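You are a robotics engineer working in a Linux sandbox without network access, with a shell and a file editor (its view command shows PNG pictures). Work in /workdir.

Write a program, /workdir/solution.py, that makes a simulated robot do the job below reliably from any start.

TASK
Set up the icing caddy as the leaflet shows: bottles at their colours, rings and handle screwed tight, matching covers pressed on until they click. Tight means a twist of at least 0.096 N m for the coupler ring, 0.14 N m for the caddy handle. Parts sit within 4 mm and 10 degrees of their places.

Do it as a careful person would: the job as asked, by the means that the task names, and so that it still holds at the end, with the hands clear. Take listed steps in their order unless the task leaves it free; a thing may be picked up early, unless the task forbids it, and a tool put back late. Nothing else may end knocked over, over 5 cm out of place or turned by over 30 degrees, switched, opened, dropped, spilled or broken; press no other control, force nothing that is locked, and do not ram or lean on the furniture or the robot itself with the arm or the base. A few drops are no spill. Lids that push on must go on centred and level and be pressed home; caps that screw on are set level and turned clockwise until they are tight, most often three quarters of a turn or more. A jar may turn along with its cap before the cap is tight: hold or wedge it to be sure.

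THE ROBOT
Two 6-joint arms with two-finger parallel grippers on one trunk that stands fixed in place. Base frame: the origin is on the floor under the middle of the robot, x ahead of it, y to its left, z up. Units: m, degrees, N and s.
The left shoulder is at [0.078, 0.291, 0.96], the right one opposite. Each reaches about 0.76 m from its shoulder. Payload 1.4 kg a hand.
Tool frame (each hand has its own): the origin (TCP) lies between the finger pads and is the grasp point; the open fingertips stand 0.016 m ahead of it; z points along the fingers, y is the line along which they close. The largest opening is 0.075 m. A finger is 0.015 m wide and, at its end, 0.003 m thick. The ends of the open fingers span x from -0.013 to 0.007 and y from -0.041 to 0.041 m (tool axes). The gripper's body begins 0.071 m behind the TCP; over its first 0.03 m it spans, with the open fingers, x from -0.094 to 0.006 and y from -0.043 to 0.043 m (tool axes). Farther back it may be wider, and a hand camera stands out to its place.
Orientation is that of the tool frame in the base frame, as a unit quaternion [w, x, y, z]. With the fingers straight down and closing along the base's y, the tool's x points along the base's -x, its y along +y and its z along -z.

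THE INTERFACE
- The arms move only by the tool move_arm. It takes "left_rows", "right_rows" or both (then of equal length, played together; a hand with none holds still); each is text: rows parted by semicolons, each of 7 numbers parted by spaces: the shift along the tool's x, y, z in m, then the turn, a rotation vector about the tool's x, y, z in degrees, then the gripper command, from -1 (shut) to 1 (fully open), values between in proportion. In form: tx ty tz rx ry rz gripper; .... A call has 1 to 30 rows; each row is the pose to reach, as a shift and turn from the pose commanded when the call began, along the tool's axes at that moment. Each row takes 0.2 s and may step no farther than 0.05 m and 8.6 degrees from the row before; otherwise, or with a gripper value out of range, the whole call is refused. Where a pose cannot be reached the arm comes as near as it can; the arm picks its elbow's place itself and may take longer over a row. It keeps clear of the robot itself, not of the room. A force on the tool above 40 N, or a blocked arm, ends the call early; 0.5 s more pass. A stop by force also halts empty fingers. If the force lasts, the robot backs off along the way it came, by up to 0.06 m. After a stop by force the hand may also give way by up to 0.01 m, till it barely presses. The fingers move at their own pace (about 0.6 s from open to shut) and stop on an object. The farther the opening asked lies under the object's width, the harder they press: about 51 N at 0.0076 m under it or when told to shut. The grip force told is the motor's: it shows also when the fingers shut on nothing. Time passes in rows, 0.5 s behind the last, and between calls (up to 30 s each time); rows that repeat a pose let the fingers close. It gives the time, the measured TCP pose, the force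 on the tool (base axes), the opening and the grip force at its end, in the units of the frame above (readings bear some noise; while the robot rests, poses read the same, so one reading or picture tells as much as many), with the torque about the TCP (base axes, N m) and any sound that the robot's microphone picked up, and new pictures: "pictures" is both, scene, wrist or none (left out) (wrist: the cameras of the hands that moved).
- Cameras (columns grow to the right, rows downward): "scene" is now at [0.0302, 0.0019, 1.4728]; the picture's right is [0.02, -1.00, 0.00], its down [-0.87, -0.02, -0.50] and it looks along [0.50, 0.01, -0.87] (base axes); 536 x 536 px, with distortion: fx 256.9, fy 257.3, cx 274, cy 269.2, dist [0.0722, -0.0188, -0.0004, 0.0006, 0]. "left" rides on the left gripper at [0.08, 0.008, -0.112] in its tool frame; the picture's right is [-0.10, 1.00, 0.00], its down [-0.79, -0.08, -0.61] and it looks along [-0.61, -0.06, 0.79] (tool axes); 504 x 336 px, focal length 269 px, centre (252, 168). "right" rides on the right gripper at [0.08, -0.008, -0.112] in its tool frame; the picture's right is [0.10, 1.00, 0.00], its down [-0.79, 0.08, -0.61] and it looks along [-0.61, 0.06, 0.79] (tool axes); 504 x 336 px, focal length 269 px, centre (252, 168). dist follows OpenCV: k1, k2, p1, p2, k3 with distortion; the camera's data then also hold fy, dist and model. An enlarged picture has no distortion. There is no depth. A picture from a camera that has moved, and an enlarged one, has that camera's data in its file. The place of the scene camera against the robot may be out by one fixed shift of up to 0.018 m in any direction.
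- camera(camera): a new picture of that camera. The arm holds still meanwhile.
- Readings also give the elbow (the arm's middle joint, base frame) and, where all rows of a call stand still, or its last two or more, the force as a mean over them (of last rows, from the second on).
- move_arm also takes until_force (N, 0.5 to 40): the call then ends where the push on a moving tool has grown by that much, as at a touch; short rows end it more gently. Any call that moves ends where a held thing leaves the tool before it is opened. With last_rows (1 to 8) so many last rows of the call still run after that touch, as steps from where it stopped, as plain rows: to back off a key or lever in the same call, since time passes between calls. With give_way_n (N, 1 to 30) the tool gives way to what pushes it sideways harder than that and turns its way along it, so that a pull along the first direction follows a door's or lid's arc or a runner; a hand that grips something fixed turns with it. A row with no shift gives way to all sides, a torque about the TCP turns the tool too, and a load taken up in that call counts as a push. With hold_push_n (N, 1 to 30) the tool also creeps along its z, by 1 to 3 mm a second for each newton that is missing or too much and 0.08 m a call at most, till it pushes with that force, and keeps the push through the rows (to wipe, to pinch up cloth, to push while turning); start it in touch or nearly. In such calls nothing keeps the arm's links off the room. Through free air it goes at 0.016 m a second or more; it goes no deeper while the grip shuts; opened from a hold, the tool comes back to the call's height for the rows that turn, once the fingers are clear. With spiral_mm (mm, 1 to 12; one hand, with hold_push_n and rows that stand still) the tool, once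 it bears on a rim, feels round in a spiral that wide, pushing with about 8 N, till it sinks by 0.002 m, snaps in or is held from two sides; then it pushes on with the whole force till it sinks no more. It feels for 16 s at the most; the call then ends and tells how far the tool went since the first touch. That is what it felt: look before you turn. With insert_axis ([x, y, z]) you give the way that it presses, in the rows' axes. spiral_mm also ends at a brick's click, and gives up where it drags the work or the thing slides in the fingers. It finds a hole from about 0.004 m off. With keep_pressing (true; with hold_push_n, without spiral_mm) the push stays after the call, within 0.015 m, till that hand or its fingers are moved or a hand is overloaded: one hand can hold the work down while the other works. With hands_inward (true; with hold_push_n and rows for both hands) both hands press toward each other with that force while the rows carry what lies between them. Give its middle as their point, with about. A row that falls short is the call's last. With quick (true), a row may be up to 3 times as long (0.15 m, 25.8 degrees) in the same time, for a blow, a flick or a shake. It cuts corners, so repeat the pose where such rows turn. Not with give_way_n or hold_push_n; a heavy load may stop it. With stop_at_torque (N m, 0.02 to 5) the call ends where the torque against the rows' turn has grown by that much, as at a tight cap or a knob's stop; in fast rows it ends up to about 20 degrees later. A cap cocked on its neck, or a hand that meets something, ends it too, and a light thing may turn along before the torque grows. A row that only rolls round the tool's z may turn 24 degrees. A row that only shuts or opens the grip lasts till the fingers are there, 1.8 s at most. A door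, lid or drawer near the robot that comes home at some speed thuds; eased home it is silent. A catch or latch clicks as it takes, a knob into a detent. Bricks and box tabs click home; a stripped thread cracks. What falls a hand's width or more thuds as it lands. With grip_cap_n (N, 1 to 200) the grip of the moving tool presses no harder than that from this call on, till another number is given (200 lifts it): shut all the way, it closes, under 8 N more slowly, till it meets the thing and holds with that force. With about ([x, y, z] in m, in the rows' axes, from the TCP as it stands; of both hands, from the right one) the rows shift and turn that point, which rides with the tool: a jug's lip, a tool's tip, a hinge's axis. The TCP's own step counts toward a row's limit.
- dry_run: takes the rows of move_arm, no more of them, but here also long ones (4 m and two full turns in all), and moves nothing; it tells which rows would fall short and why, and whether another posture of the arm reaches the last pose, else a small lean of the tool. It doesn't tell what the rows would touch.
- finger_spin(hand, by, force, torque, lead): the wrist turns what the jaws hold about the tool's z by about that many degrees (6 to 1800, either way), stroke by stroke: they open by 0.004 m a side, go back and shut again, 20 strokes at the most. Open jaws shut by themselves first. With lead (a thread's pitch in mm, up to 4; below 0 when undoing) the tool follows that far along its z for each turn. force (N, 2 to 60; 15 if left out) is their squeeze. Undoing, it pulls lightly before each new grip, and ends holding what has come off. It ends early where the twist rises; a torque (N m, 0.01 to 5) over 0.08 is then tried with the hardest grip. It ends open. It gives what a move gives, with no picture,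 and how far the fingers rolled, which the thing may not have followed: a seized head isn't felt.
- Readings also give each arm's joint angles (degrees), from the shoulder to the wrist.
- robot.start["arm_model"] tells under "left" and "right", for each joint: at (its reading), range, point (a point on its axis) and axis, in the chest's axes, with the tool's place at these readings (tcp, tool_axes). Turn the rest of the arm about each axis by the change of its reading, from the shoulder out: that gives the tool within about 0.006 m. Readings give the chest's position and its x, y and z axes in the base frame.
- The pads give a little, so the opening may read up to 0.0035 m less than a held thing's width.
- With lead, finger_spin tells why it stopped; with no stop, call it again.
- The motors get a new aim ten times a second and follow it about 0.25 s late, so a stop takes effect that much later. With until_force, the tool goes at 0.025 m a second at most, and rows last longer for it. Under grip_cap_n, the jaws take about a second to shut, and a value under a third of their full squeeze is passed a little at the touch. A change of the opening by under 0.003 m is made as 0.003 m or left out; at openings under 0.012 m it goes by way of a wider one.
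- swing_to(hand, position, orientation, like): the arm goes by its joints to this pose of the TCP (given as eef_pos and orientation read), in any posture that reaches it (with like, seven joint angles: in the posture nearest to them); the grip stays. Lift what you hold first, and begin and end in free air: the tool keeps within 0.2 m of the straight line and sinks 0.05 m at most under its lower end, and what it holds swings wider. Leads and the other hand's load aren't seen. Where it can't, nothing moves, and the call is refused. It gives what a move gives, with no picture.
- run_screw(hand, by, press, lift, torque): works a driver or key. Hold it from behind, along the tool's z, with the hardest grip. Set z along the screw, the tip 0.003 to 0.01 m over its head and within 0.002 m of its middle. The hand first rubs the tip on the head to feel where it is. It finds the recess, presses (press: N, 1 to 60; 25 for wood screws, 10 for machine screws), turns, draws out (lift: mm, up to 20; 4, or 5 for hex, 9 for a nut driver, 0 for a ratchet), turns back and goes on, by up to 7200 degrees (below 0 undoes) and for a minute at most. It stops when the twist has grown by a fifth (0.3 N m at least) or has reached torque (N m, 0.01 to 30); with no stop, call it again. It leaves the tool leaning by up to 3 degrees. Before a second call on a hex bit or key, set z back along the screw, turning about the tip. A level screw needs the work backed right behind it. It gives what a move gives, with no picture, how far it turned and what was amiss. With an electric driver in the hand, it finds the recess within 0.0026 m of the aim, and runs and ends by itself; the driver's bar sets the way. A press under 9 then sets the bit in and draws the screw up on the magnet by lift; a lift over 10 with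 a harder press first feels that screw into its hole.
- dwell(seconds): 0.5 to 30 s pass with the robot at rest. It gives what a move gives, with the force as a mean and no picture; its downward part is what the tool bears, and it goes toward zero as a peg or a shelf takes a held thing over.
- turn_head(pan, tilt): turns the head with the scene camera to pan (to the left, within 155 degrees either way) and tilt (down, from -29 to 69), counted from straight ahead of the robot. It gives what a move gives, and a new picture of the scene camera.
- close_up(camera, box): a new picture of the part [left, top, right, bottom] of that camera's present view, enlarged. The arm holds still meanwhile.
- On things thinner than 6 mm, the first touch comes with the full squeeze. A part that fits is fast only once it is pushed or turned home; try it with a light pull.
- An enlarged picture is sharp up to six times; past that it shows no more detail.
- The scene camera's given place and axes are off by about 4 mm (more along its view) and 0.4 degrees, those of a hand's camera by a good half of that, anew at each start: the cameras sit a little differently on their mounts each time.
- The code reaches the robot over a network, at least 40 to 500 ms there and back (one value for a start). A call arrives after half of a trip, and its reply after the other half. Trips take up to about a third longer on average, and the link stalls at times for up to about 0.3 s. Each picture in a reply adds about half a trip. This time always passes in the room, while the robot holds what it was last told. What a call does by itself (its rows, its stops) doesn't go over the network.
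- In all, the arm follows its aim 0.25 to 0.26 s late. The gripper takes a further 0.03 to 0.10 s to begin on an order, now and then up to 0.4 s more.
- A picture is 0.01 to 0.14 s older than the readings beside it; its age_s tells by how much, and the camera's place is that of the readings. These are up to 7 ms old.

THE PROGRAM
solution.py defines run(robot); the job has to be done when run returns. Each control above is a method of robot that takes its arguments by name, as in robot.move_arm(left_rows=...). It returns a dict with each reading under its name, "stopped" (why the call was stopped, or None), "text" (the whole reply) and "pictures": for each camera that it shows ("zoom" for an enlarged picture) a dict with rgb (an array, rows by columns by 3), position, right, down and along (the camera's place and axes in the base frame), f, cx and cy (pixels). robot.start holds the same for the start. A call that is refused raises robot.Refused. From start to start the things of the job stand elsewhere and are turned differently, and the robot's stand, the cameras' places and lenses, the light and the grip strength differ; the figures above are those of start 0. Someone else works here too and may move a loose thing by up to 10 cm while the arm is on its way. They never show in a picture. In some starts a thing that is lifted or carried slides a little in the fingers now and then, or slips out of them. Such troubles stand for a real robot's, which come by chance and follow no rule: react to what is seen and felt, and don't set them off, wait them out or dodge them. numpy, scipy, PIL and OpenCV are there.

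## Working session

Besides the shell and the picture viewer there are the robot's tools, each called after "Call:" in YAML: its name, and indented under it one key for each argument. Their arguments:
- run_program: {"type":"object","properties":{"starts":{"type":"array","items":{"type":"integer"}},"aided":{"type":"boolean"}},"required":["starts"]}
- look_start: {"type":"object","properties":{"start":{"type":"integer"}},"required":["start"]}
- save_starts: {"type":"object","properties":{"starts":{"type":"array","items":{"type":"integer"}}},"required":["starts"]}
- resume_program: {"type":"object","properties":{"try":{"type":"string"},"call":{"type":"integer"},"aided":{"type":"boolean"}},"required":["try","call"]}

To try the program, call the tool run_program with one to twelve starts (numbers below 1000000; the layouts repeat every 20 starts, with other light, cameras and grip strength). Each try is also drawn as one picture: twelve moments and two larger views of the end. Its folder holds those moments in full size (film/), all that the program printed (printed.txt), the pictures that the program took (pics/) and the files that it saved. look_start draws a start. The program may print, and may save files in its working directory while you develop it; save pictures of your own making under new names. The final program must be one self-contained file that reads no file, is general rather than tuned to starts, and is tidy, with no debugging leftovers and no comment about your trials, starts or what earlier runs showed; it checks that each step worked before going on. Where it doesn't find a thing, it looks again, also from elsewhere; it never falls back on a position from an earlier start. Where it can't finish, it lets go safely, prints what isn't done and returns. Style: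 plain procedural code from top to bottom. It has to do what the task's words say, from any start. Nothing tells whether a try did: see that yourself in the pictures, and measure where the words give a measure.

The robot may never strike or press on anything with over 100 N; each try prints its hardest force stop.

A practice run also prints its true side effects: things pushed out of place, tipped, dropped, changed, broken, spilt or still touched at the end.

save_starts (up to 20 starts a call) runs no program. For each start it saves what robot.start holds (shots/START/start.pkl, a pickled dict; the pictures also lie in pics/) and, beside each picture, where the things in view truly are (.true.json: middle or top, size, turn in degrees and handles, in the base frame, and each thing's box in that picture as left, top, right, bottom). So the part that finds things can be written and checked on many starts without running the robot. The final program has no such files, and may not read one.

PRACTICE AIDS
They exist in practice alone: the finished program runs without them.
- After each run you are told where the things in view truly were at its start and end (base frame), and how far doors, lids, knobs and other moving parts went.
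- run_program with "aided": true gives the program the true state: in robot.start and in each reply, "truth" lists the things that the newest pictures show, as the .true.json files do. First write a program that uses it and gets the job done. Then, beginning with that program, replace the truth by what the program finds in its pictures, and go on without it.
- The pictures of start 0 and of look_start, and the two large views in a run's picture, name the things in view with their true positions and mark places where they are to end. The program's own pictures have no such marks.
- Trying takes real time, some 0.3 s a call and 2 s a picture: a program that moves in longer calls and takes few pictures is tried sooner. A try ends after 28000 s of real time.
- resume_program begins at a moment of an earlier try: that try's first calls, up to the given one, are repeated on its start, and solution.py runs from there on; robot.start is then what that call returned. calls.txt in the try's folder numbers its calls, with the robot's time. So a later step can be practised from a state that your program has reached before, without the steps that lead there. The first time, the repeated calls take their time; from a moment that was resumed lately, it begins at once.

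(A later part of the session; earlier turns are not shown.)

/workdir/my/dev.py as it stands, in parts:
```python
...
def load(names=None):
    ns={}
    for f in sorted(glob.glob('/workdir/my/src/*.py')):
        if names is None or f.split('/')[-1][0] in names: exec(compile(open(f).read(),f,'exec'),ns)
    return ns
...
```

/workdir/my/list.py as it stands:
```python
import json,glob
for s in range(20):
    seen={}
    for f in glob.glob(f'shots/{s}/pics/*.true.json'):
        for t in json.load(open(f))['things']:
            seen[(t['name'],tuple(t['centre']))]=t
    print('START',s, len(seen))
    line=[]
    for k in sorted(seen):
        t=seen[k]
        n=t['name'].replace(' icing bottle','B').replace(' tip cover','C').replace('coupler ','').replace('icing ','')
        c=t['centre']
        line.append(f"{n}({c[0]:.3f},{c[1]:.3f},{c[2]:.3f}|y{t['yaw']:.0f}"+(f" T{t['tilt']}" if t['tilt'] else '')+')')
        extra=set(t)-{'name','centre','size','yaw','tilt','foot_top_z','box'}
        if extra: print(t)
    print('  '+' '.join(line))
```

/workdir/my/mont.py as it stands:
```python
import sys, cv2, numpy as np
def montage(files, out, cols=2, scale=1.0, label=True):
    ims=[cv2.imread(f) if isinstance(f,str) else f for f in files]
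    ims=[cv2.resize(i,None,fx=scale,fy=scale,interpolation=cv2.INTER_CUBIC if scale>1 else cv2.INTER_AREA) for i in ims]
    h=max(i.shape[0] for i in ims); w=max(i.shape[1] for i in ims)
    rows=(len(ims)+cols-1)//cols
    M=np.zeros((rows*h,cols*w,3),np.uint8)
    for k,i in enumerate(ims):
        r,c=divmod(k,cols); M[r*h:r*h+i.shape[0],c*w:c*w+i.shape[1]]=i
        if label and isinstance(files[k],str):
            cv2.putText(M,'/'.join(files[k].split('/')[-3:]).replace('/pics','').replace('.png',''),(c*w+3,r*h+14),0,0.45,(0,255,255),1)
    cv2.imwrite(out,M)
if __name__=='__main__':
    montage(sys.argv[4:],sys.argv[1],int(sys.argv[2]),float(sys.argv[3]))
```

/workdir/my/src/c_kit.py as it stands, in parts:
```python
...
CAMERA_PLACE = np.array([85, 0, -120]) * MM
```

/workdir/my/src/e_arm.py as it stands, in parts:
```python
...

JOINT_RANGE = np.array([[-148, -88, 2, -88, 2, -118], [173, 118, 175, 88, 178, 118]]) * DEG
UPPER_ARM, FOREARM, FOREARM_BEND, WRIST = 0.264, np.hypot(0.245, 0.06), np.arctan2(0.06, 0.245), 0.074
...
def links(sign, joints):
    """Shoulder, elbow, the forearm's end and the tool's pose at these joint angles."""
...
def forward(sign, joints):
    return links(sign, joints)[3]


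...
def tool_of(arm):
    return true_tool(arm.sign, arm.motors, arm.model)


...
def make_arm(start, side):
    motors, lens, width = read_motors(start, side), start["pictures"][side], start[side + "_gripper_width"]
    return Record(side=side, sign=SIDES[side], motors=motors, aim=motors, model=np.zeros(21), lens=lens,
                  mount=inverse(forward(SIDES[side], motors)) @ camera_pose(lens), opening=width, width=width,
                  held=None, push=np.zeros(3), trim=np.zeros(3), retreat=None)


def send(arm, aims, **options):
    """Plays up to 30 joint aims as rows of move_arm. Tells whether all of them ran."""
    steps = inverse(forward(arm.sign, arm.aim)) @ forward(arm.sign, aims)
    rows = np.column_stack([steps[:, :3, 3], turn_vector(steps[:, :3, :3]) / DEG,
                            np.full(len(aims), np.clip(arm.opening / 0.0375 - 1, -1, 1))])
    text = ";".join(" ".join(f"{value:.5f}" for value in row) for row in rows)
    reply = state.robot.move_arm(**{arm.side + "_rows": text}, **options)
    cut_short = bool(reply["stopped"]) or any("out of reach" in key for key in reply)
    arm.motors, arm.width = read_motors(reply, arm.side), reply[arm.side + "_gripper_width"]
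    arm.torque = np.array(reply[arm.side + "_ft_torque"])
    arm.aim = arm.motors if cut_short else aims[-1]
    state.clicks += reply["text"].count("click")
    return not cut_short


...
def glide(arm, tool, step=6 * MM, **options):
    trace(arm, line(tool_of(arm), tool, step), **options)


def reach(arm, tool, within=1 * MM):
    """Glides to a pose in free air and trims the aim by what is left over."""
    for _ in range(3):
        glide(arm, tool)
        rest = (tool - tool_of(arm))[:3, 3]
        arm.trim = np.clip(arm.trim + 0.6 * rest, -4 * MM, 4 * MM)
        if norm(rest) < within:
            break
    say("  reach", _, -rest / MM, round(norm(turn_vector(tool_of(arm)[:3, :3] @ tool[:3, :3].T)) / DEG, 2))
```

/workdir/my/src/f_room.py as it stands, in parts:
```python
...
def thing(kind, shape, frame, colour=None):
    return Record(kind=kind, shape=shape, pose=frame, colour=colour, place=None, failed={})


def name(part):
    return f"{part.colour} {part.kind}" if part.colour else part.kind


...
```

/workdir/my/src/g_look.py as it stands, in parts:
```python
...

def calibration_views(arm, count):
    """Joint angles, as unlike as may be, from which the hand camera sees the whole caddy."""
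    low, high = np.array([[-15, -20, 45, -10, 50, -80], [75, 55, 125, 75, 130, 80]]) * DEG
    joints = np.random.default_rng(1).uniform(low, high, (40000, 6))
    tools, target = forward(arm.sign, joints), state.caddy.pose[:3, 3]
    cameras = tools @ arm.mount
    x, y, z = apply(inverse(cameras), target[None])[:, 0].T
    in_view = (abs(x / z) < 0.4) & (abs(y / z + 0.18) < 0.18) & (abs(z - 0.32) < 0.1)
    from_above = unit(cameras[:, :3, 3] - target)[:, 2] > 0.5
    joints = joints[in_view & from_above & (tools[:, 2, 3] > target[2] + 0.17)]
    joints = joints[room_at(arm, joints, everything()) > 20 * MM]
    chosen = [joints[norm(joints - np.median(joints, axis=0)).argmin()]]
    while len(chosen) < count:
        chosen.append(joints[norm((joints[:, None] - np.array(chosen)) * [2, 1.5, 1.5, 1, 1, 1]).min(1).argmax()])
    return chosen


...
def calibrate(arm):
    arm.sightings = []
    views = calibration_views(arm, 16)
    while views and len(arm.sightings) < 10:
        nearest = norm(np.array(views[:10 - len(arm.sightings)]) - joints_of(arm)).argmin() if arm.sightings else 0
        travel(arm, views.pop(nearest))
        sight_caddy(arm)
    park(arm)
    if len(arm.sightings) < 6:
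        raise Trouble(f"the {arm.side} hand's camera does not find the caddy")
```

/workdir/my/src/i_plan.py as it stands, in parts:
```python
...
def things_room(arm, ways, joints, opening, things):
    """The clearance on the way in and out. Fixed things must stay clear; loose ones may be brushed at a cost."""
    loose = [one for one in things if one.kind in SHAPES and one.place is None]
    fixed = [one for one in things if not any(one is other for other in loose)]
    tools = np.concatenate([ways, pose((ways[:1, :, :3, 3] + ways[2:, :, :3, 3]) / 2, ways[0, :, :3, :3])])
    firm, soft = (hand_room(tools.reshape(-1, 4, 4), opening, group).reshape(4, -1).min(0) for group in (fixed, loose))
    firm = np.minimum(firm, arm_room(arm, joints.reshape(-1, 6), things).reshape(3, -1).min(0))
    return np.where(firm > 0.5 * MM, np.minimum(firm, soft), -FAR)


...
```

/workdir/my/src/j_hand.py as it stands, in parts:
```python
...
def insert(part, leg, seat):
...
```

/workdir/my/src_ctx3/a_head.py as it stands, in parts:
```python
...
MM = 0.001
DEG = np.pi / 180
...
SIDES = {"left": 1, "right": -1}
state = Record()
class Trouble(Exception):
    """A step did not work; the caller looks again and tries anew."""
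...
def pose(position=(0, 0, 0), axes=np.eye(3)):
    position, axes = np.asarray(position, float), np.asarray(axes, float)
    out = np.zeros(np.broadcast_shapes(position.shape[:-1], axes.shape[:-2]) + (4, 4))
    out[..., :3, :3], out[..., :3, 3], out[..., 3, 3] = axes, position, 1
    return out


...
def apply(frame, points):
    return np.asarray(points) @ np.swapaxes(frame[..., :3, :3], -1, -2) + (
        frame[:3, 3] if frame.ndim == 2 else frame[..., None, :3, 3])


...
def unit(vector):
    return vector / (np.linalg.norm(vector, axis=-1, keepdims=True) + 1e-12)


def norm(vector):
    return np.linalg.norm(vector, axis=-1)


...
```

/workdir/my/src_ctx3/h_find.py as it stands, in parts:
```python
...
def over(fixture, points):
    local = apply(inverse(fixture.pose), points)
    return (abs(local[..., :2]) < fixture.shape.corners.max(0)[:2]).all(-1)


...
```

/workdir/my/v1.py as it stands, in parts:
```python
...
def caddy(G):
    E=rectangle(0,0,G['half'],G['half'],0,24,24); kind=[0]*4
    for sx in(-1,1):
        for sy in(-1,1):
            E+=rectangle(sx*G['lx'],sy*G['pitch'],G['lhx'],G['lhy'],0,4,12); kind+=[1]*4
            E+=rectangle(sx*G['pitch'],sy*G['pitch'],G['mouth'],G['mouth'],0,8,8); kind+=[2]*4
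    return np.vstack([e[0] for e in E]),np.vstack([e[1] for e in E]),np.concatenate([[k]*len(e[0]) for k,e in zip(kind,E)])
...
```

```bash
cd /workdir && cat my/x4.py my/dbg.py my/resume.py my/build.sh my/dev.py; head -70 runs/020_start7/printed.txt | cut -c1-220
```

```text
def adopt():
    state.clicks = 0
    for arm in state.arms:
        if len(arm.model) == 27:
            arm.model = np.delete(arm.model, range(12, 18)); arm.push = np.zeros(3); arm.retreat = None; arm.trim = np.zeros(3)

def tell(*words):
    say('   TRUTH', [(t['name'], t['centre'], t['yaw'], t['tilt']) for t in state.robot.truth or [] if any(w in t['name'] for w in words) and t['centre'][2] > 0.82 and abs(t['centre'][0] - .475) < .06 and abs(t['centre'][1] - state.caddy.pose[1, 3]) < .07])

_fit_part = fit_part
def fit_part(kind, colour):
    for _ in range(3):
        try: return _fit_part(kind, colour)
        except Trouble as t:
            say('TROUBLE', t)
            for arm in state.arms:
                if arm.retreat is not None:
                    set_fingers(arm, 0.05); glide(arm, arm.retreat, fade=False); arm.retreat = None


def find(kind, colour): return [p for p in state.parts if p.kind == kind and p.place and p.place.colour == colour][0]

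def cover_test():
    part, leg, seat, goal = fit_part('cover', 'red')
    arm = leg.arm
    for force in (4, 7, 10, 13, 16, 19, 22):
        h = lower(arm, goal, held_pose(arm)[2, 3] - goal[2, 3], force)
        say('force', state.robot.last[arm.side + '_contact_force'], 'clicks', state.clicks)
        if state.clicks or norm((held_pose(arm) - goal)[:2, 3]) > 0.007: break
    lower(arm, goal, h, 0); sight_seat(arm, seat); tell('cover', 'ring', 'tip', 'red icing')
    let_go(arm, leg.grip.back); part.place, part.pose = seat, seat.pose

def handle_test():
    part, leg, seat, goal = fit_part('handle', None)
    arm = leg.arm
    h = held_pose(arm)[2, 3] - goal[2, 3]
    frame = shifted(goal, UP * h)
    span = free_turns(arm, [Record(tool=inverse(arm.grip), width=leg.grip.width)], part, frame)[0, 0]
    orbit(arm, frame, inverse(arm.grip), 0, -span, push=-UP * 2)
    say('first', span / DEG, (held_pose(arm) - goal)[:3, 3] / MM, arm.torque); sight_seat(arm, seat)
    let_go(arm, leg.grip.back); part.place, part.pose = seat, frame
    note(head_look(state.caddy.pose[:3, 3] + UP * 0.04, 0.1), [(part.shape, part.pose)], 'head')
    checkpoint('screw handle')
    screw(part, [(20, 45, 1800, 0.22), (30, 15, 30, 9), (50, 15, 30, 9), (10, 15, 30, 9)])

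def run(robot):
    resumed(robot); adopt()
    ring = find('ring', 'red')
    screw(ring, [(16, 45, 500, 0.2)])
    cover_test()
    handle_test()
    checkpoint('strip')
    screw(ring, [(f, 15, 30, 9) for f in (16, 25, 35, 50, 8)])

# ======== development only
import pickle, time, traceback
np.set_printoptions(precision=2, suppress=True, linewidth=200)
class Logged:
    def __init__(s, robot):
        s.r = robot; s.start = robot.start; s.Refused = robot.Refused; s.log = [('start', {}, s.strip(robot.start))]; s.truth = robot.start.get('truth'); s.last = robot.start; s.waited = 0
    def strip(s, r):
        r = dict(r)
        if 'pictures' in r: r['pictures'] = {k: {**v, 'rgb': cv2.imencode('.png', v['rgb'])[1]} for k, v in r['pictures'].items()}
        return r
    def __getattr__(s, name):
        def call(**k):
            t = time.time()
            try: r = getattr(s.r, name)(**k)
            except s.Refused as e:
                s.log.append((name, k, {'refused': str(e)})); print('REFUSED', name, e); raise
            s.waited += time.time() - t
            s.log.append((name, k, s.strip(r)))
            if 't' in r: s.last = r
            if r.get('truth') is not None: s.truth = r['truth']
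            if r.get('stopped') or any('out of reach' in key for key in r): print(f'  [{len(s.log)-1}] STOP', r.get('stopped'), [key for key in r if 'reach' in key])
            for key in r:
                if 'sound' in key or 'micro' in key or 'heard' in key: print(f'  [{len(s.log)-1}]', key, r[key])
            return r
        return call
def say(*a): print(f'[{len(state.robot.log)-1}]', *a)
_run = run
def run(robot):
    logged = robot if type(robot).__name__ == 'Replay' else Logged(robot); t = time.time()
    try: _run(logged)
    except Exception: print(traceback.format_exc()[-1500:])
    finally:
        print('real time', round(time.time() - t), 'robot', round(logged.waited), 'calls', len(logged.log), 'sim', logged.last['t'])
        if logged is not robot: pickle.dump(logged.log, open('log.pkl', 'wb'))
import base64, os, zlib
RESUMES = None
def checkpoint(*label):
    r = state.robot
    if type(r).__name__ == 'Replay': return
    d = {k: v for k, v in state.__dict__.items() if k != 'robot'}
    os.makedirs('ck', exist_ok=True); n = len(r.log) - 1 + getattr(state, 'offset', 0)
    pickle.dump(d, open(f'ck/{n}.pkl', 'wb')); print(f'=== CHECKPOINT {n}', *label, 't', round(r.last['t']))
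def resumed(robot):
    if RESUMES is None or robot.start['t'] < 1: return False
    RESUME = RESUMES[min(RESUMES, key=lambda t: abs(t - robot.start['t']))]
    state.__dict__.update(pickle.loads(zlib.decompress(base64.b64decode(RESUME[1])))); state.robot = robot; state.offset = RESUME[0]
    for p in state.parts: p.shape = SHAPES[p.kind]
    return True
def note(picture, items, label):
    im = cv2.resize((np.clip(picture.rgb, 0, 1) ** 0.8 * 255).astype(np.uint8)[..., ::-1], None, fx=1.5, fy=1.5, interpolation=cv2.INTER_CUBIC)
    for (shape, frame), col in zip(items, [(255, 0, 255), (255, 255, 0), (0, 255, 0)]):
        for u, v in (visible_edges(picture, shape, frame, [])[1] * 1.5).astype(int): im[max(v - 1, 0):v + 1, max(u - 1, 0):u + 1] = col
    os.makedirs('dbg', exist_ok=True); n = len(state.robot.log) - 1
    cv2.imwrite(f'dbg/{n:04d}_{label}.jpg', im)
    pickle.dump((picture.pose, picture.blockers, [f for s, f in items]), open(f'dbg/{n:04d}_{label}.pkl', 'wb'))
# resume.py RUN N [RUN N ...] : appends the checkpoints to solution.py (chosen by the robot's time)
import sys,pickle,zlib,base64,re,numpy as np
out={}
for run,n in zip(sys.argv[1::2],map(int,sys.argv[2::2])):
    d=pickle.load(open(f'/workdir/runs/{run}/ck/{n}.pkl','rb'))
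    t=int(re.search(rf'CHECKPOINT {n} .* t (\d+)',open(f'/workdir/runs/{run}/printed.txt').read())[1])
    out[t]=(n,base64.b64encode(zlib.compress(pickle.dumps(d))))
open('/workdir/solution.py','a').write(f'\nRESUMES = {out!r}\n')
#!/bin/bash
# build.sh            -> final program; build.sh dbg -> with logging; build.sh x1 -> experiment my/x1.py with logging
cd /workdir
if [ -z "$1" ]; then cat my/src/*.py > solution.py
elif [ "$1" = dbg ]; then cat my/src/*.py my/dbg.py > solution.py
else cat my/src/*.py my/$1.py my/dbg.py > solution.py; fi
python3 -m pyflakes solution.py 2>/dev/null | head; python3 -c "import ast;ast.parse(open('/workdir/solution.py').read())"; wc -l solution.py
import sys,glob,pickle,json,time
sys.path.insert(0,'/workdir/my')
from mont import montage
def load(names=None):
    ns={}
    for f in sorted(glob.glob('/workdir/my/src/*.py')):
        if names is None or f.split('/')[-1][0] in names: exec(compile(open(f).read(),f,'exec'),ns)
    return ns
import numpy as np, cv2
np.set_printoptions(precision=4,suppress=True,linewidth=180)
def camT(c):
    R=np.column_stack([c['right'],c['down'],c['along']]); u,_,v=np.linalg.svd(R); M=np.eye(4); M[:3,:3]=u@v; M[:3,3]=c['position']; return M
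def canvas(pic,k=1,gamma=1): return cv2.resize((np.clip(pic.rgb,0,1)**gamma*255).astype(np.uint8)[...,::-1],None,fx=k,fy=k,interpolation=cv2.INTER_CUBIC)
def dots(im,uv,k=1,col=(255,0,255)):
    for u,v in uv*k:
        if 1<=u<im.shape[1]-1 and 1<=v<im.shape[0]-1: im[int(v-.5):int(v-.5)+2,int(u-.5):int(u-.5)+2]=col
    return im
def crop(im,uv,size):
    c=((uv.min(0)+uv.max(0))/2).astype(int); h=int(max(np.ptp(uv,axis=0).max()*.6,10))
    p=cv2.copyMakeBorder(im,h,h,h,h,cv2.BORDER_CONSTANT); return cv2.resize(p[c[1]:c[1]+2*h,c[0]:c[0]+2*h],(size,size),interpolation=cv2.INTER_AREA)
def readpic(path):
    d=json.load(open(path.replace('.png','.json'))); d={k:(np.array(v) if isinstance(v,list) else v) for k,v in d.items()}
    d['rgb']=cv2.imread(path)[...,::-1].copy(); return d
def getlog(run):
    L=pickle.load(open(f'/workdir/runs/{run}/log.pkl','rb'))
    for n,k,r in L:
        for v in r.get('pictures',{}).values(): v['rgb']=cv2.imdecode(v['rgb'],1)
    return L
class Replay:
    class Refused(Exception): pass
    def __init__(s,L): s.L=L; s.start=L[0][2]; s.log=[L[0]]; s.last=s.start; s.waited=0; s.truth=None
    def __getattr__(s,name):
        def call(**k):
            i=len(s.log)
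            if i>=len(s.L): raise SystemExit('log ends')
            if s.L[i][0]!=name: raise SystemExit(f'call {i}: log has {s.L[i][0]}, program asks {name}')
            s.log.append(s.L[i]); r=s.L[i][2]
            if 'refused' in r: raise s.Refused(r['refused'])
            if 't' in r: s.last=r
            if r.get('truth') is not None: s.truth=r['truth']
            return r
        return call
RUNS=['011_start18']+[f'012_start{s}' for s in (0,1,2,3,6,8,10,11,12,14,15,16)]
def truths(L):
    seen={}
    for n,k,r in L:
        for t in r.get('truth') or []: seen[(t['name'],tuple(t['centre']))]=t
    return list(seen.values())
def setup(ns,run):
    """state as after find_caddy, plus the survey pictures"""
    L=getlog(run); st=ns['state']; st.__dict__.clear()
    st.arms=[]; st.parts=[]; st.fixtures=[]; st.heard=0; st.white={}
    i=[n for n,k,r in L].index('turn_head'); st.robot=Replay([L[0]]+L[i:]); ns['find_caddy']()
    pics=[ns['make_picture'](r['pictures']['zoom'],st.head_error@ns['camera_pose'](r['pictures']['zoom']),'scene',[]) for n,k,r in L[i+1:i+10]]
    return L,pics
def to_world(ns,L):
    ts=truths(L); cy=min(t['centre'][1] for t in ts if 'ring' in t['name'] and abs(t['centre'][0]-.485)<.002)+.31
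    return ns['state'].caddy.pose@np.linalg.inv(ns['pose']((0.475,cy,0.796)))
def moves(ns,L):
    """per move_arm call: index, side, motors before, aims of all rows, motors after, reply, kwargs"""
    g=dict(ns); g['read_tool']=lambda r,s: g['forward'](g['SIDES'][s],g['read_motors'](r,s)); aim={s:g['read_tool'](L[0][2],s) for s in g['SIDES']}; q={s:g['solve'](g['SIDES'][s],aim[s])[0] for s in aim}; out=[]
    for i,(n,k,r) in enumerate(L):
        if 'refused' in r: continue
        if n=='move_arm':
            s='left' if 'left_rows' in k else 'right'; rows=np.array([x.split() for x in k[s+'_rows'].split(';')],float)
            T=aim[s]@g['pose'](rows[:,:3],g['turn'](rows[:,3:6]*np.pi/180)); a=g['solve'](g['SIDES'][s],T)[0]; a0=g['solve'](g['SIDES'][s],aim[s])[0]
            now=g['read_tool'](r,s); q1=g['solve'](g['SIDES'][s],now)[0]
            stop=bool(r['stopped']) or any('out of reach' in x for x in r)
            out.append(dict(i=i,side=s,q0=q[s],a0=a0,aims=a,q1=q1,r=r,k=k,stop=stop,grip=rows[-1,6])); aim[s]=now if stop else T[-1]; q[s]=q1
        if n=='swing_to':
            s=k['hand']; w,x,y,z=k['orientation']; aim[s]=g['pose'](k['position'],g['Rotation'].from_quat([x,y,z,w]).as_matrix()); q[s]=g['solve'](g['SIDES'][s],g['read_tool'](r,s))[0]
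    return out
class Plot:
    def __init__(s,xl,yl,title='',w=270,h=230,gx=None,gy=None):
        s.im=np.full((h,w,3),255,np.uint8); s.xl,s.yl=xl,yl
        for v in np.arange(np.ceil(xl[0]/gx)*gx,xl[1],gx) if gx else []: cv2.line(s.im,s.px(v,yl[0]),s.px(v,yl[1]),(120,)*3 if abs(v)<1e-9 else (220,)*3)
        for v in np.arange(np.ceil(yl[0]/gy)*gy,yl[1],gy) if gy else []: cv2.line(s.im,s.px(xl[0],v),s.px(xl[1],v),(120,)*3 if abs(v)<1e-9 else (220,)*3)
        cv2.putText(s.im,title,(3,12),0,.4,(0,0,0)); cv2.rectangle(s.im,(0,0),(w-1,h-1),(0,0,0))
    def px(s,x,y): return int((x-s.xl[0])/(s.xl[1]-s.xl[0])*s.im.shape[1]),int((s.yl[1]-y)/(s.yl[1]-s.yl[0])*s.im.shape[0])
    def dot(s,x,y,c=(255,0,0),r=2): cv2.circle(s.im,s.px(x,y),r,c,-1)
[2] SCREW left 30 150.0
[6]   part ring 0.66 93 [-2.13  0.58  0.71] [-0.11  0.04 -0.  ]
[8]   reach 1 [ 0.25  0.74 -0.06] 0.18
[9]   width 37.0 37.4
[10] stroke 16 11.5 37 at [ 1.07  1.32 -0.13] torque [ 0.   -0.04  0.01] [-3.8, 1.9, 1.1]
[11] stroke 16 11.3 75 at [1.88 1.49 0.05] torque [ 0.01 -0.02  0.08] [-3.2, 1.5, -0.6]
[15]   part ring 0.7 88 [ 0.24 -0.98 -0.36] [0.01 0.08 0.  ]
[15]    TRUTH [('red icing bottle', [0.517, 0.072, 0.829], -93.0, 0), ('coupler ring', [0.517, 0.072, 0.871], 141.0, 0)]
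[16]   width 37.0 37.4
[17] stroke 16 16.1 113 at [ 0.48  1.36 -1.07] torque [ 0.05 -0.02  0.09] [2.2, -0.8, -0.4]
[18] stroke 16 16.3 150 at [ 1.23  1.86 -1.07] torque [0.06 0.02 0.04] [3.1, -2.0, 0.4]
[19] stroke 16 16.6 188 at [ 1.65  2.58 -1.86] torque [ 0.01 -0.11  0.04] [-4.6, 2.1, -0.2]
[20] stroke 16 18.3 225 at [ 1.61  0.35 -1.77] torque [-0.04 -0.07  0.39] [-5.5, 0.8, -0.5]
[24]   part ring 0.7 86 [ 0.32 -0.8   0.  ] [0.   0.06 0.  ]
[24]    TRUTH [('red icing bottle', [0.517, 0.072, 0.829], -94.0, 0), ('coupler ring', [0.517, 0.072, 0.87], -2.0, 0)]
=== CHECKPOINT 410 cover red t 872
[32] check ring 0.29
[38] search ring 0.59 (array([ 0.51, -0.24,  0.77]), np.float64(0.0))
[38] PLAN red cover right 50 3.3 1 [ 12.  35. 116. -23.  99.   8.] [38. 40. 79. 10. 85. -4.]
[42]   part red cover 0.84 64 [ 0.95 -2.9  -3.18] [ 0.03  0.12 -0.  ]
[45]   reach 2 [-0.35  1.07 -0.71] 0.83
[46]   width 29.3 31.0
[49]   held 0.84 54 1 [ 0.77 -0.17 -0.38] [-0.04  0.28  0.06]
[49]   seat 0.63 88 [-0.24 -0.53  0.38] [-0.32 -0.03  0.03]
[52]   reach 2 [-0.84 -0.41 -1.63] 0.77
[53]   held 0.84 52 1 [-0.05 -0.03  0.05] [-0.05  0.03  0.04]
[53]   seat 0.56 81 [-0.19 -1.08  0.35] [-0.18 -0.16  0.04]
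[56]   reach 2 [-1.28 -0.35 -1.24] 0.95
[57]   lower 27.0 0 [-1.31 -0.24 26.34] [ 0.    0.   -0.01]
[58]   lower 0.0 1.5 [-0.6   0.67  0.94] [-0.02  0.01  0.01]
[59]   held 0.83 53 1 [ 0.04  0.08 -0.08] [-0.05  0.15  0.1 ]
[59]   seat 0.75 63 [-0.21 -2.38 -0.34] [0.05 0.03 0.  ]
[60]   lower 0.9 4 [-1.78  0.79 -0.32] [0.01 0.05 0.01]
[60] force [-0.7, -1.0, 3.9] clicks 0
[61]   lower -0.3 7 [-1.47 -0.27 -1.4 ] [ 0.03  0.   -0.01]
[61] force [0.9, 1.9, 6.5] clicks 0
[62]   lower -1.4 10 [-1.4  -0.51 -2.99] [0.02 0.01 0.01]
[62] force [-1.8, -2.2, 9.6] clicks 0
[63]   lower -3.0 13 [-3.59 -0.3  -4.82] [ 0.02  0.03 -0.01]
[63] force [-0.6, -0.6, 13.1] clicks 0
  [64] heard snap
[64]   lower -4.8 16 [-4.37 -0.46 -6.79] [0.02 0.09 0.02]
[64] force [-0.7, -0.4, 16.5] clicks 0
[65]   lower -6.8 19 [ -6.15  -1.46 -10.2 ] [0.06 0.06 0.01]
[65] force [-2.7, -1.1, 19.0] clicks 0
[66]   lower -10.2 22 [ -6.56  -1.67 -12.81] [0.  0.1 0. ]
[66] force [-0.1, -1.3, 22.1] clicks 0
[67]   lower -12.8 0 [ 1.72  2.83 -0.13] [-0.05  0.05  0.  ]
[68]   held 0.81 36 1 [ 0.35  0.02 -0.46] [-0.02  0.76  0.04]
[68]   seat 0.73 61 [ 0.43 -1.32 -0.03] [ 0.   -0.02  0.  ]
[68]    TRUTH [('red icing bottle', [0.518, 0.073, 0.83], -92.0, 0), ('icing tip', [0.518, 0.073, 0.893], 3.0, 0), ('red tip cover', [0.518, 0.073, 0.899], -43.0, 0), ('coupler ring', [0.518, 0.073, 0.87], -1.0, 0)]
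=== CHECKPOINT 454 handle None t 992
[76] PLAN handle left -60 8.8 1 [-17.  -1. 163.  -5.  61. -24.] [  53.   40.   83.   44.  149. -103.]
  [78] STOP None ['left hand out of reach, approached as far as the arm can']
[78] TROUBLE the left arm was stopped on its way
=== CHECKPOINT 462 handle None t 1007
[83] PLAN handle left -60 8.8 1 [-17.  -1. 163.  -5.  61. -24.] [  53.   40.   83.   44.  149. -103.]
  [85] STOP None ['left hand out of reach, approached as far as the arm can']
[85] TROUBLE the left arm was stopped on its way
=== CHECKPOINT 469 handle None t 1019
[90] PLAN handle left -60 8.8 1 [-17.  -1. 163.  -5.  61. -24.] [  53.   40.   83.   44.  149. -103.]
  [92] STOP None ['left hand out of reach, approached as far as the arm can']
[92] TROUBLE the left arm was stopped on its way
Traceback (most recent call last):
  File "solution.py", line 1486, in run
    try: _run(logged)
         ~~~~^^^^^^^^
  File "solution.py", line 1453, in run
    handle_test()
    ~~~~~~~~~~~^^
```

```bash
cd /workdir && ls runs/020_start7 runs/020_start7/film runs/020_start7/ck runs/018_start7/ck runs/019_start7/ck; python3 my/list.py | cut -c1-260; cat my/t.py | head -60
```

```text
runs/018_start7/ck:
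278.pkl
288.pkl
384.pkl
425.pkl

runs/020_start7:
calls.txt
ck
dbg
film
film.png
log.pkl
pics
printed.txt
solution.py

runs/020_start7/ck:
410.pkl
454.pkl
462.pkl
469.pkl

runs/020_start7/film:
00_792s.png
01_792s.png
02_839s.png
03_839s.png
04_886s.png
05_886s.png
06_934s.png
07_934s.png
08_985s.png
09_985s.png
10_1031s.png
11_1031s.png
START 0 16
  blueB(0.335,0.194,0.809|y139) blueC(0.687,-0.223,0.769|y177 T89) ring(0.485,-0.330,0.774|y-90) ring(0.485,-0.270,0.774|y-90) ring(0.485,-0.150,0.774|y-90) ring(0.494,-0.200,0.774|y175) greenB(0.530,0.130,0.821|y-90) greenC(0.555,-0.330,0.786|y-90) tip(0.320,
START 1 16
  blueB(0.425,0.260,0.821|y-90) ring(0.485,-0.280,0.774|y-90) ring(0.485,-0.220,0.774|y-90) ring(0.485,-0.100,0.774|y-90) ring(0.501,-0.160,0.774|y54) greenB(0.530,0.180,0.821|y-90) greenC(0.555,-0.280,0.786|y-90) tip(0.360,-0.208,0.773|y-161) tip(0.360,-0.034
START 2 16
  blueB(0.425,0.310,0.821|y-90) blueC(0.642,-0.142,0.769|y97 T90) ring(0.485,-0.230,0.774|y-90) ring(0.485,-0.170,0.774|y-90) ring(0.485,-0.110,0.774|y-90) ring(0.485,-0.050,0.774|y-90) greenB(0.530,0.230,0.821|y-90) greenC(0.657,-0.176,0.769|y75 T89) tip(0.32
START 3 16
  blueB(0.425,0.210,0.821|y-90) blueC(0.600,-0.191,0.781|y-78 T89) ring(0.460,-0.268,0.774|y-17) ring(0.485,-0.330,0.774|y-90) ring(0.485,-0.150,0.774|y-90) ring(0.501,-0.207,0.774|y-24) greenB(0.670,0.073,0.796|y77 T63) greenC(0.555,-0.330,0.786|y-90) tip(0.3
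START 4 16
  blueB(0.425,0.210,0.821|y-90) blueC(0.577,-0.180,0.781|y132 T89) ring(0.485,-0.330,0.774|y-90) ring(0.485,-0.270,0.774|y-90) ring(0.485,-0.210,0.774|y-90) ring(0.485,-0.150,0.774|y-90) greenB(0.642,0.124,0.809|y95) greenC(0.555,-0.330,0.786|y-90) tip(0.327,-
START 5 16
  blueB(0.354,0.141,0.809|y86) ring(0.469,-0.264,0.774|y-25) ring(0.485,-0.380,0.774|y-90) ring(0.485,-0.320,0.774|y-90) ring(0.485,-0.200,0.774|y-90) greenB(0.530,0.080,0.821|y-90) greenC(0.555,-0.380,0.786|y-90) tip(0.341,-0.266,0.773|y103) tip(0.352,-0.187,
START 6 16
  blueB(0.288,0.215,0.774|y-180 T90) blueC(0.544,-0.290,0.781|y-61 T89) ring(0.485,-0.380,0.774|y-90) ring(0.485,-0.320,0.774|y-90) ring(0.485,-0.260,0.774|y-90) ring(0.485,-0.200,0.774|y-90) greenB(0.530,0.080,0.821|y-90) greenC(0.577,-0.346,0.781|y-41 T89) t
START 7 16
  blueB(0.345,0.218,0.809|y-175) ring(0.440,-0.219,0.774|y159) ring(0.485,-0.280,0.774|y-90) ring(0.485,-0.160,0.774|y-90) ring(0.485,-0.100,0.774|y-90) greenB(0.530,0.180,0.821|y-90) greenC(0.555,-0.280,0.786|y-90) tip(0.322,-0.203,0.773|y-29) tip(0.415,-0.28
START 8 16
  blueB(0.425,0.210,0.821|y-90) ring(0.485,-0.330,0.774|y-90) ring(0.485,-0.270,0.774|y-90) ring(0.485,-0.210,0.774|y-90) ring(0.485,-0.150,0.774|y-90) greenB(0.693,0.113,0.798|y174 T60) greenC(0.649,-0.304,0.769|y-1 T89) tip(0.315,-0.265,0.773|y-27) tip(0.355
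START 9 16
  blueB(0.355,0.184,0.809|y-8) blueC(0.567,-0.220,0.781|y108 T89) ring(0.485,-0.330,0.774|y-90) ring(0.485,-0.270,0.774|y-90) ring(0.485,-0.210,0.774|y-90) ring(0.485,-0.150,0.774|y-90) greenB(0.530,0.130,0.821|y-90) greenC(0.562,-0.306,0.781|y-94 T89) tip(0.3
START 10 16
  blueB(0.277,0.235,0.774|y-105 T90) blueC(0.681,-0.177,0.769|y180 T90) ring(0.485,-0.330,0.774|y-90) ring(0.485,-0.270,0.774|y-90) ring(0.485,-0.210,0.774|y-90) ring(0.485,-0.150,0.774|y-90) greenB(0.530,0.130,0.821|y-90) greenC(0.555,-0.330,0.786|y-90) tip(0
START 11 16
  blueB(0.283,0.181,0.774|y177 T90) blueC(0.587,-0.265,0.781|y-10 T89) ring(0.485,-0.380,0.774|y-90) ring(0.485,-0.320,0.774|y-90) ring(0.485,-0.260,0.774|y-90) ring(0.485,-0.200,0.774|y-90) greenB(0.530,0.080,0.821|y-90) greenC(0.555,-0.380,0.786|y-90) tip(0.
START 12 16
  blueB(0.425,0.210,0.821|y-90) blueC(0.555,-0.210,0.786|y-90) ring(0.485,-0.330,0.774|y-90) ring(0.485,-0.270,0.774|y-90) ring(0.485,-0.210,0.774|y-90) ring(0.485,-0.150,0.774|y-90) greenB(0.530,0.130,0.821|y-90) greenC(0.555,-0.330,0.786|y-90) tip(0.319,-0.3
START 13 16
  blueB(0.330,0.209,0.809|y104) ring(0.485,-0.330,0.774|y-90) ring(0.485,-0.270,0.774|y-90) ring(0.485,-0.210,0.774|y-90) ring(0.485,-0.150,0.774|y-90) greenB(0.530,0.130,0.821|y-90) greenC(0.604,-0.292,0.781|y73 T89) tip(0.333,-0.180,0.764|y81 T108) tip(0.340
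START 14 16
  blueB(0.283,0.140,0.780|y90 T90) ring(0.485,-0.380,0.774|y-90) ring(0.485,-0.320,0.774|y-90) ring(0.485,-0.260,0.774|y-90) ring(0.485,-0.200,0.774|y-90) greenB(0.530,0.080,0.821|y-90) greenC(0.555,-0.380,0.786|y-90) tip(0.319,-0.308,0.773|y161) tip(0.398,-0.
START 15 16
  blueB(0.425,0.210,0.821|y-90) ring(0.485,-0.330,0.774|y-90) ring(0.485,-0.270,0.774|y-90) ring(0.485,-0.210,0.774|y-90) ring(0.485,-0.150,0.774|y-90) greenB(0.530,0.130,0.821|y-90) greenC(0.558,-0.292,0.781|y166 T89) tip(0.355,-0.067,0.773|y-166) tip(0.382,-
START 16 16
  blueB(0.271,0.199,0.774|y-10 T90) blueC(0.555,-0.210,0.786|y-90) ring(0.470,-0.272,0.774|y76) ring(0.485,-0.330,0.774|y-90) ring(0.485,-0.210,0.774|y-90) ring(0.485,-0.150,0.774|y-90) greenB(0.530,0.130,0.821|y-90) greenC(0.608,-0.308,0.781|y0 T89) tip(0.320
START 17 16
  blueB(0.425,0.310,0.821|y-90) blueC(0.543,-0.094,0.781|y119 T89) ring(0.485,-0.230,0.774|y-90) ring(0.485,-0.170,0.774|y-90) ring(0.485,-0.110,0.774|y-90) ring(0.485,-0.050,0.774|y-90) greenB(0.600,0.159,0.821|y0) greenC(0.555,-0.230,0.786|y-90) tip(0.333,-0
START 18 16
  blueB(0.310,0.098,0.809|y-159) ring(0.456,-0.313,0.774|y-48) ring(0.485,-0.430,0.774|y-90) ring(0.485,-0.370,0.774|y-90) ring(0.485,-0.250,0.774|y-90) greenB(0.530,0.030,0.821|y-90) greenC(0.555,-0.430,0.786|y-90) tip(0.329,-0.293,0.773|y177) tip(0.415,-0.25
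START 19 16
  blueB(0.425,0.210,0.821|y-90) blueC(0.555,-0.210,0.786|y-90) ring(0.485,-0.330,0.774|y-90) ring(0.485,-0.270,0.774|y-90) ring(0.485,-0.150,0.774|y-90) ring(0.505,-0.220,0.774|y93) greenB(0.648,0.122,0.809|y80) greenC(0.555,-0.330,0.786|y-90) tip(0.340,-0.154
import sys; sys.path.insert(0,'/workdir/my')
from dev import *
g=load(); globals().update(g); say=print; g['say']=print
def scene(cy,kinds):
    state.table=0.754; state.caddy=thing('caddy',CADDY,pose((0.475,cy,0.7983))); state.tray=thing('tray',TRAY,pose((0.5,cy,0.766)))
    state.leaflet=thing('leaflet',LEAFLET,pose((0.69,cy,0.754),turn([0,30*DEG,0])))
    state.fixtures=[state.caddy,state.tray,state.leaflet,thing("stand", box(200, 500, -300, 0, spacing=0.1), pose((-0.035, 0, 0.9)))]
    state.arms=[Record(side=s,sign=SIDES[s],model=np.zeros(21),held=None) for s in SIDES]
    state.parts=[thing('brush',SHAPES['brush'],state.caddy.pose@pose(BRUSH_HOLE-UP*.024))]
    for k,h in kinds:
        for s in SOCKETS: state.parts.append(thing(k,SHAPES[k],state.caddy.pose@pose(s+UP*(h-24.5)*MM)))
    for p in state.parts: p.place=1
def runs(ok):
    best=0
    for a in range(len(ok)):
        n=0
        while n<len(ok) and ok[(a+n)%len(ok)]: n+=1
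        best=max(best,n)
    return best
if __name__=='__main__':
  g['SPINS']=pose(axes=turn(np.outer(np.arange(0,360,5)*DEG,UP)))
  for cy in (0,0.05,0.1):
    scene(cy,[('bottle',0),('tip',99.7),('ring',88)])
    for part in state.parts[-4:]+[None]:
        if part is None:
            scene(cy,[('bottle',0),('tip',99.7),('ring',88),('cover',104)]); part=thing('handle',SHAPES['handle'],state.caddy.pose); h,w,d=150,30.6,4
        else: h,w,d=10,37.4,10
        grips=[]
        for a in range(0,61,5):
            ax=hand_axes(0,a*DEG); grips.append(Record(tool=pose(UP*h*MM-ax@[.5*MM,0,d*MM],ax),width=w*MM,back=0.005,flat=False))
        print(cy,part.kind,part.pose[:2,3].round(2),*[np.array([max(runs(c<4)-1,0)*5 for c in stances(arm,grips,part.pose,0.005,everything(part))[0]]) for arm in state.arms])ls: cannot access 'runs/019_start7/ck': No such file or directory
```

View /workdir/start0/pics/000_scene.png

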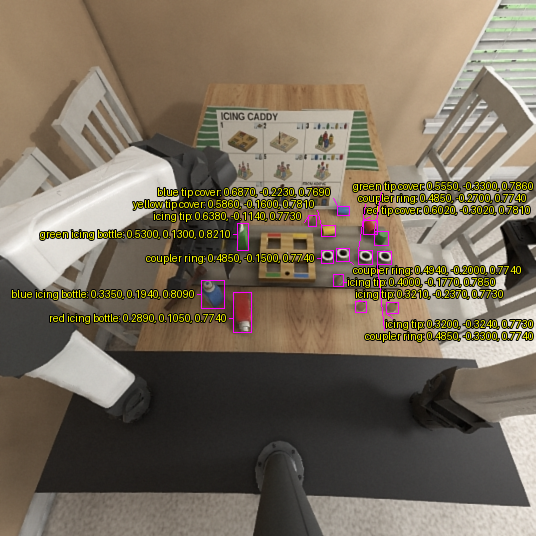

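```bash
cd /workdir && cat > my/t2.py <<'EOF'
import sys; sys.path.insert(0,'/workdir/my')
from dev import *
g=load(); globals().update(g)
import os
np.set_printoptions(precision=3)
near=[]
for run in sorted(os.listdir('runs')):
    if not os.path.exists(f'runs/{run}/log.pkl'): continue
    try: L=pickle.load(open(f'runs/{run}/log.pkl','rb'))
    except Exception as e: continue
    for i,e in enumerate(L):
        try: n,k,r=e
        except: break
        if not isinstance(r,dict) or 'left_joint angles' not in r: continue
        for s in SIDES:
            q=np.delete(r[s+'_joint angles'],2)*DEG
            sh,el,end,T=links(SIDES[s],q); cam=apply(T,CAMERA_PLACE)
            way=unit(el-sh); t=(cam-sh)@way; d=norm(cam-sh-t*way)
            bad=any('out of reach' in key and s in key for key in r)
            if bad: print(run,i,s,(q/DEG).round(),'cam',cam,'along',round(t,3),'d',round(d,3),'dsh',round(norm(cam-sh),3),[ (key,r[key]) for key in r if 'reach' in key][0][1] if 0 else '')
            elif q[2]>135*DEG: near.append((round(norm(cam-sh),3),round(d,3),round(t,3),tuple((q/DEG).round().tolist())))
for x in sorted(set(near))[:15]: print(x)
EOF
python3 my/t2.py
```

```text
020_start7 78 left [-23. -14. 157.  16.  60. -31.] cam [0.136 0.37  0.879] along -0.097 d 0.066 dsh 0.117 
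020_start7 85 left [-23. -14. 157.  16.  60. -30.] cam [0.137 0.369 0.879] along -0.097 d 0.066 dsh 0.117 
020_start7 92 left [-23. -13. 157.  16.  60. -30.] cam [0.138 0.369 0.879] along -0.097 d 0.067 dsh 0.118 
(np.float64(0.134), np.float64(0.124), np.float64(-0.049), (-11.0, 0.0, 141.0, 25.0, 67.0, -23.0))
(np.float64(0.149), np.float64(0.138), np.float64(-0.055), (-6.0, 5.0, 141.0, 18.0, 68.0, -19.0))
(np.float64(0.168), np.float64(0.152), np.float64(-0.072), (-6.0, 13.0, 143.0, 8.0, 68.0, -18.0))
(np.float64(0.197), np.float64(0.193), np.float64(-0.041), (9.0, 7.0, 135.0, 10.0, 100.0, 22.0))
(np.float64(0.217), np.float64(0.212), np.float64(-0.045), (33.0, 10.0, 135.0, 7.0, 106.0, 28.0))
(np.float64(0.217), np.float64(0.212), np.float64(-0.044), (32.0, 11.0, 135.0, 7.0, 106.0, 28.0))
(np.float64(0.218), np.float64(0.213), np.float64(-0.044), (32.0, 11.0, 135.0, 7.0, 106.0, 28.0))
(np.float64(0.219), np.float64(0.214), np.float64(-0.044), (33.0, 11.0, 135.0, 6.0, 106.0, 28.0))
(np.float64(0.267), np.float64(0.252), np.float64(0.088), (-40.0, 30.0, 136.0, 21.0, 55.0, 83.0))
(np.float64(0.267), np.float64(0.252), np.float64(0.089), (-41.0, 30.0, 136.0, 21.0, 55.0, 83.0))
(np.float64(0.267), np.float64(0.252), np.float64(0.089), (-40.0, 29.0, 136.0, 21.0, 55.0, 83.0))
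(np.float64(0.267), np.float64(0.252), np.float64(0.089), (-40.0, 30.0, 136.0, 21.0, 55.0, 83.0))
(np.float64(0.268), np.float64(0.252), np.float64(0.092), (-41.0, 30.0, 135.0, 21.0, 55.0, 83.0))
(np.float64(0.311), np.float64(0.309), np.float64(-0.034), (46.0, 16.0, 147.0, -58.0, 104.0, 6.0))
(np.float64(0.333), np.float64(0.333), np.float64(-0.001), (44.0, 20.0, 136.0, -44.0, 102.0, 7.0))
```

```bash
cd /workdir && cp -r my/src my/src_ctx4 && python3 - <<'EOF'
import re
def sub(path, old, new, count=1):
    s=open(path).read(); assert old in s, (path, old); open(path,'w').write(s.replace(old,new,count))
e='my/src/e_arm.py'
sub(e,"[173, 118, 175, 88, 178, 118]","[173, 118, 148, 88, 178, 118]")
sub(e,'''    state.clicks += reply["text"].count("click")
    return not cut_short''','''    state.clicks += sum(sound in str(reply.get("heard")) for sound in ("click", "snap"))
    if arm.held and ("left the tool" in str(reply["stopped"]) or arm.width < arm.hold.width - 7 * MM):
        part, arm.held, arm.aim, arm.push = arm.held, None, arm.motors, np.zeros(3)
        part.pose = None
        raise Trouble(f"the {name(part)} slipped out of the fingers")
    return not cut_short''')
sub(e,'''def reach(arm, tool, within=1 * MM):
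    """Glides to a pose in free air and trims the aim by what is left over."""
    for _ in range(3):
        glide(arm, tool)
        rest = (tool - tool_of(arm))[:3, 3]
        arm.trim = np.clip(arm.trim + 0.6 * rest, -4 * MM, 4 * MM)
        if norm(rest) < within:
            break
''','''def reach(arm, tool, within=1.2 * MM):
    """Glides to a pose in free air and trims the aim by what is left over."""
    for _ in range(3):
        glide(arm, tool)
        rest = (tool - tool_of(arm))[:3, 3]
        if norm(rest) > 9 * MM:
            raise Trouble(f"something is in the way of the {arm.side} hand")
        arm.trim = np.clip(arm.trim + 0.6 * rest, -4 * MM, 4 * MM)
        if norm(rest) < within:
            break
''')
sub(e,"held=None, push","held=None, hold=None, grip=None, push")
f='my/src/f_room.py'
sub(f,"colour=colour, place=None, failed={})","colour=colour, seat=None, fast=False, failed={})")
for p in ('my/src/h_find.py','my/src/i_plan.py'):
    s=open(p).read(); open(p,'w').write(s.replace('.place is None','.seat is None'))
g='my/src/g_look.py'
sub(g,'''def calibration_views(arm, count):
    """Joint angles, as unlike as may be, from which the hand camera sees the whole caddy."""
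    low, high = np.array([[-15, -20, 45, -10, 50, -80], [75, 55, 125, 75, 130, 80]]) * DEG
    joints = np.random.default_rng(1).uniform(low, high, (40000, 6))
    tools, target = forward(arm.sign, joints), state.caddy.pose[:3, 3]
''','''def views_of(arm, target, count):
    """Joint angles, as unlike as may be, from which the hand camera sees all round the target."""
    low, high = np.array([[-15, -20, 45, -10, 50, -80], [75, 55, 125, 75, 130, 80]]) * DEG
    joints = np.random.default_rng(1).uniform(low, high, (40000, 6))
    tools = forward(arm.sign, joints)
''')
sub(g,'''    chosen = [joints[norm(joints - np.median(joints, axis=0)).argmin()]]
    while len(chosen) < count:''','''    chosen = [joints[norm(joints - np.median(joints, axis=0)).argmin()]] if len(joints) else []
    while len(chosen) < min(count, len(joints)):''')
sub(g,"calibration_views(arm, 16)","views_of(arm, state.caddy.pose[:3, 3], 16)")
EOF
cat my/t_find.py; cat my/t_plan.py
```

```text
from dev import *
ns=load('abcdefgh'); globals().update({k:v for k,v in ns.items() if not k.startswith('__')})
np.set_printoptions(precision=1)
res={}
for run in [RUNS[int(i)] for i in sys.argv[1:]]:
    L,pics=setup(ns,run); C=state.caddy.pose; W=to_world(ns,L); ts=truths(L)
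    state.tray=thing('tray',TRAY,C@pose((.0224,0,-.03))); note_white(pics[0])
    wide=pics[8]
    frames = [pose((C[0, 3] + x, C[1, 3], state.table), turn(UP * yaw * DEG) @ turn([0, 30 * DEG, 0])) for x in (0.2, 0.24, 0.28) for yaw in range(-20, 21)]
    lf = max([fit([wide], LEAFLET, frame, doubt([20, 20, 1], [0.1, 2, 3]), 6 * MM, pivot=frame[:3, 3]) for frame in best_scans(wide, LEAFLET, frames, 0.08, 6)],key=lambda o:o.support)
    print(run,'leaflet',(inverse(C)@lf.pose)[:3,3]/MM,Rotation.from_matrix(lf.pose[:3,:3]).as_euler('ZYX')/DEG,round(lf.support,2))
    state.leaflet=thing('leaflet',LEAFLET,lf.pose)
    state.fixtures += [state.tray, state.leaflet, thing("holder", HOLDER, state.tray.pose @ pose(HOLDER_PLACE)),thing("peg", PEG, state.tray.pose @ pose(PEG_PLACE))]
    line_=''
    for kind,colour in [('bottle',c) for c in COLOURS]+[('cover',c) for c in COLOURS]+[('handle',None),('brush',None)]+[('ring',None)]*5+[('tip',None)]*5:
        part=thing(kind,SHAPES[kind],None,colour); t=time.time(); f=search(part,pics[2:8]); t=time.time()-t
        if f.mark==0: line_+=f'\n  {kind} {colour} none'; continue
        part.pose=f.pose; mid=apply(f.pose,part.shape.middle)
        cand=[x for x in ts if x['name'].endswith(kind) and (colour is None or colour in x['name'])]
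        e=min([(mid-apply(W,x['centre']))/MM for x in cand],key=norm) if cand else None
        if f.mark>0.3: state.parts.append(part)
        line_+=f' {kind[:3]}{(colour or "")[:1]} {f.mark:.2f} T{tilt_of(f.pose)/DEG:.0f} e{norm(e) if e is not None else -1:.0f} {t:.0f}s|'
    print(line_,flush=True)
    pickle.dump([(p.kind,p.colour,p.pose) for p in state.parts+state.fixtures],open(f'../tmp/found_{run}.pkl','wb'))
from dev import *
ns=load('abcdefghi'); globals().update({k:v for k,v in ns.items() if not k.startswith('__')})
np.set_printoptions(precision=0)
def scene(run):
    L=getlog(run); found=pickle.load(open(f'../tmp/found_{run}.pkl','rb'))
    state.arms=[make_arm(L[0][2],s) for s in SIDES]; sh=dict(SHAPES,caddy=CADDY,tray=TRAY,leaflet=LEAFLET,holder=HOLDER,peg=PEG)
    ts=[thing(k,sh[k],F,c) for k,c,F in found]; n={}
    state.parts=[]; state.fixtures=[thing("stand", box(200, 500, -300, 0, spacing=0.1), pose((-0.035, 0, 0.9)))]
    for t in ts:
        n[t.kind]=n.get(t.kind,0)+1
        if t.kind not in SHAPES: state.fixtures.append(t); setattr(state,t.kind,t)
        elif n[t.kind]<=4: state.parts.append(t)
    state.table=state.caddy.pose[2,3]-.042
    for a in state.arms: a.model[24:]=(-.002,0,state.table-.754)
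def goals():
    C=state.caddy.pose; P=lambda k,c=None:[p for p in state.parts if p.kind==k and p.place is None and (c is None or p.colour==c)]
    for p in P('brush'): yield p,C@pose(BRUSH_HOLE-UP*.02),.035
    for k,z,lift in (('bottle',-.024,.035),('tip',.0757,.025),('ring',.066,.06),('cover',.08,.045)):
        for c,s in zip(COLOURS,SOCKETS):
            ps=P(k,c if k in('bottle','cover') else None)
            if ps: yield ps[0],C@pose(s+UP*z),lift
    for p in P('handle'): yield p,C,.135
for run in [RUNS[int(i)] for i in sys.argv[1:]]:
    scene(run); out=run
    for part,goal,lift in goals():
        t=time.time(); s=f'{name(part)[:9]} T{tilt_of(part.pose)/DEG:.0f}:'
        try:
            for i in range(4):
                leg=plan(part,goal,lift); g=leg.grip
                s+=f' {leg.arm.side[0]}{np.arctan2(g.tool[0,2],-g.tool[2,2])/DEG:.0f}'+(f'({leg.total:.0f})' if i==0 else '')+('' if leg.last else f'>T{tilt_of(leg.frame)/DEG:.0f}'); part.pose=leg.frame
                if leg.last: break
        except Trouble as e: s+=' FAIL'
        part.pose=goal; part.place=1
        out+=f' | {s}'+(f' {time.time()-t:.0f}s' if time.time()-t>3 else '')
    print(out,flush=True)
```

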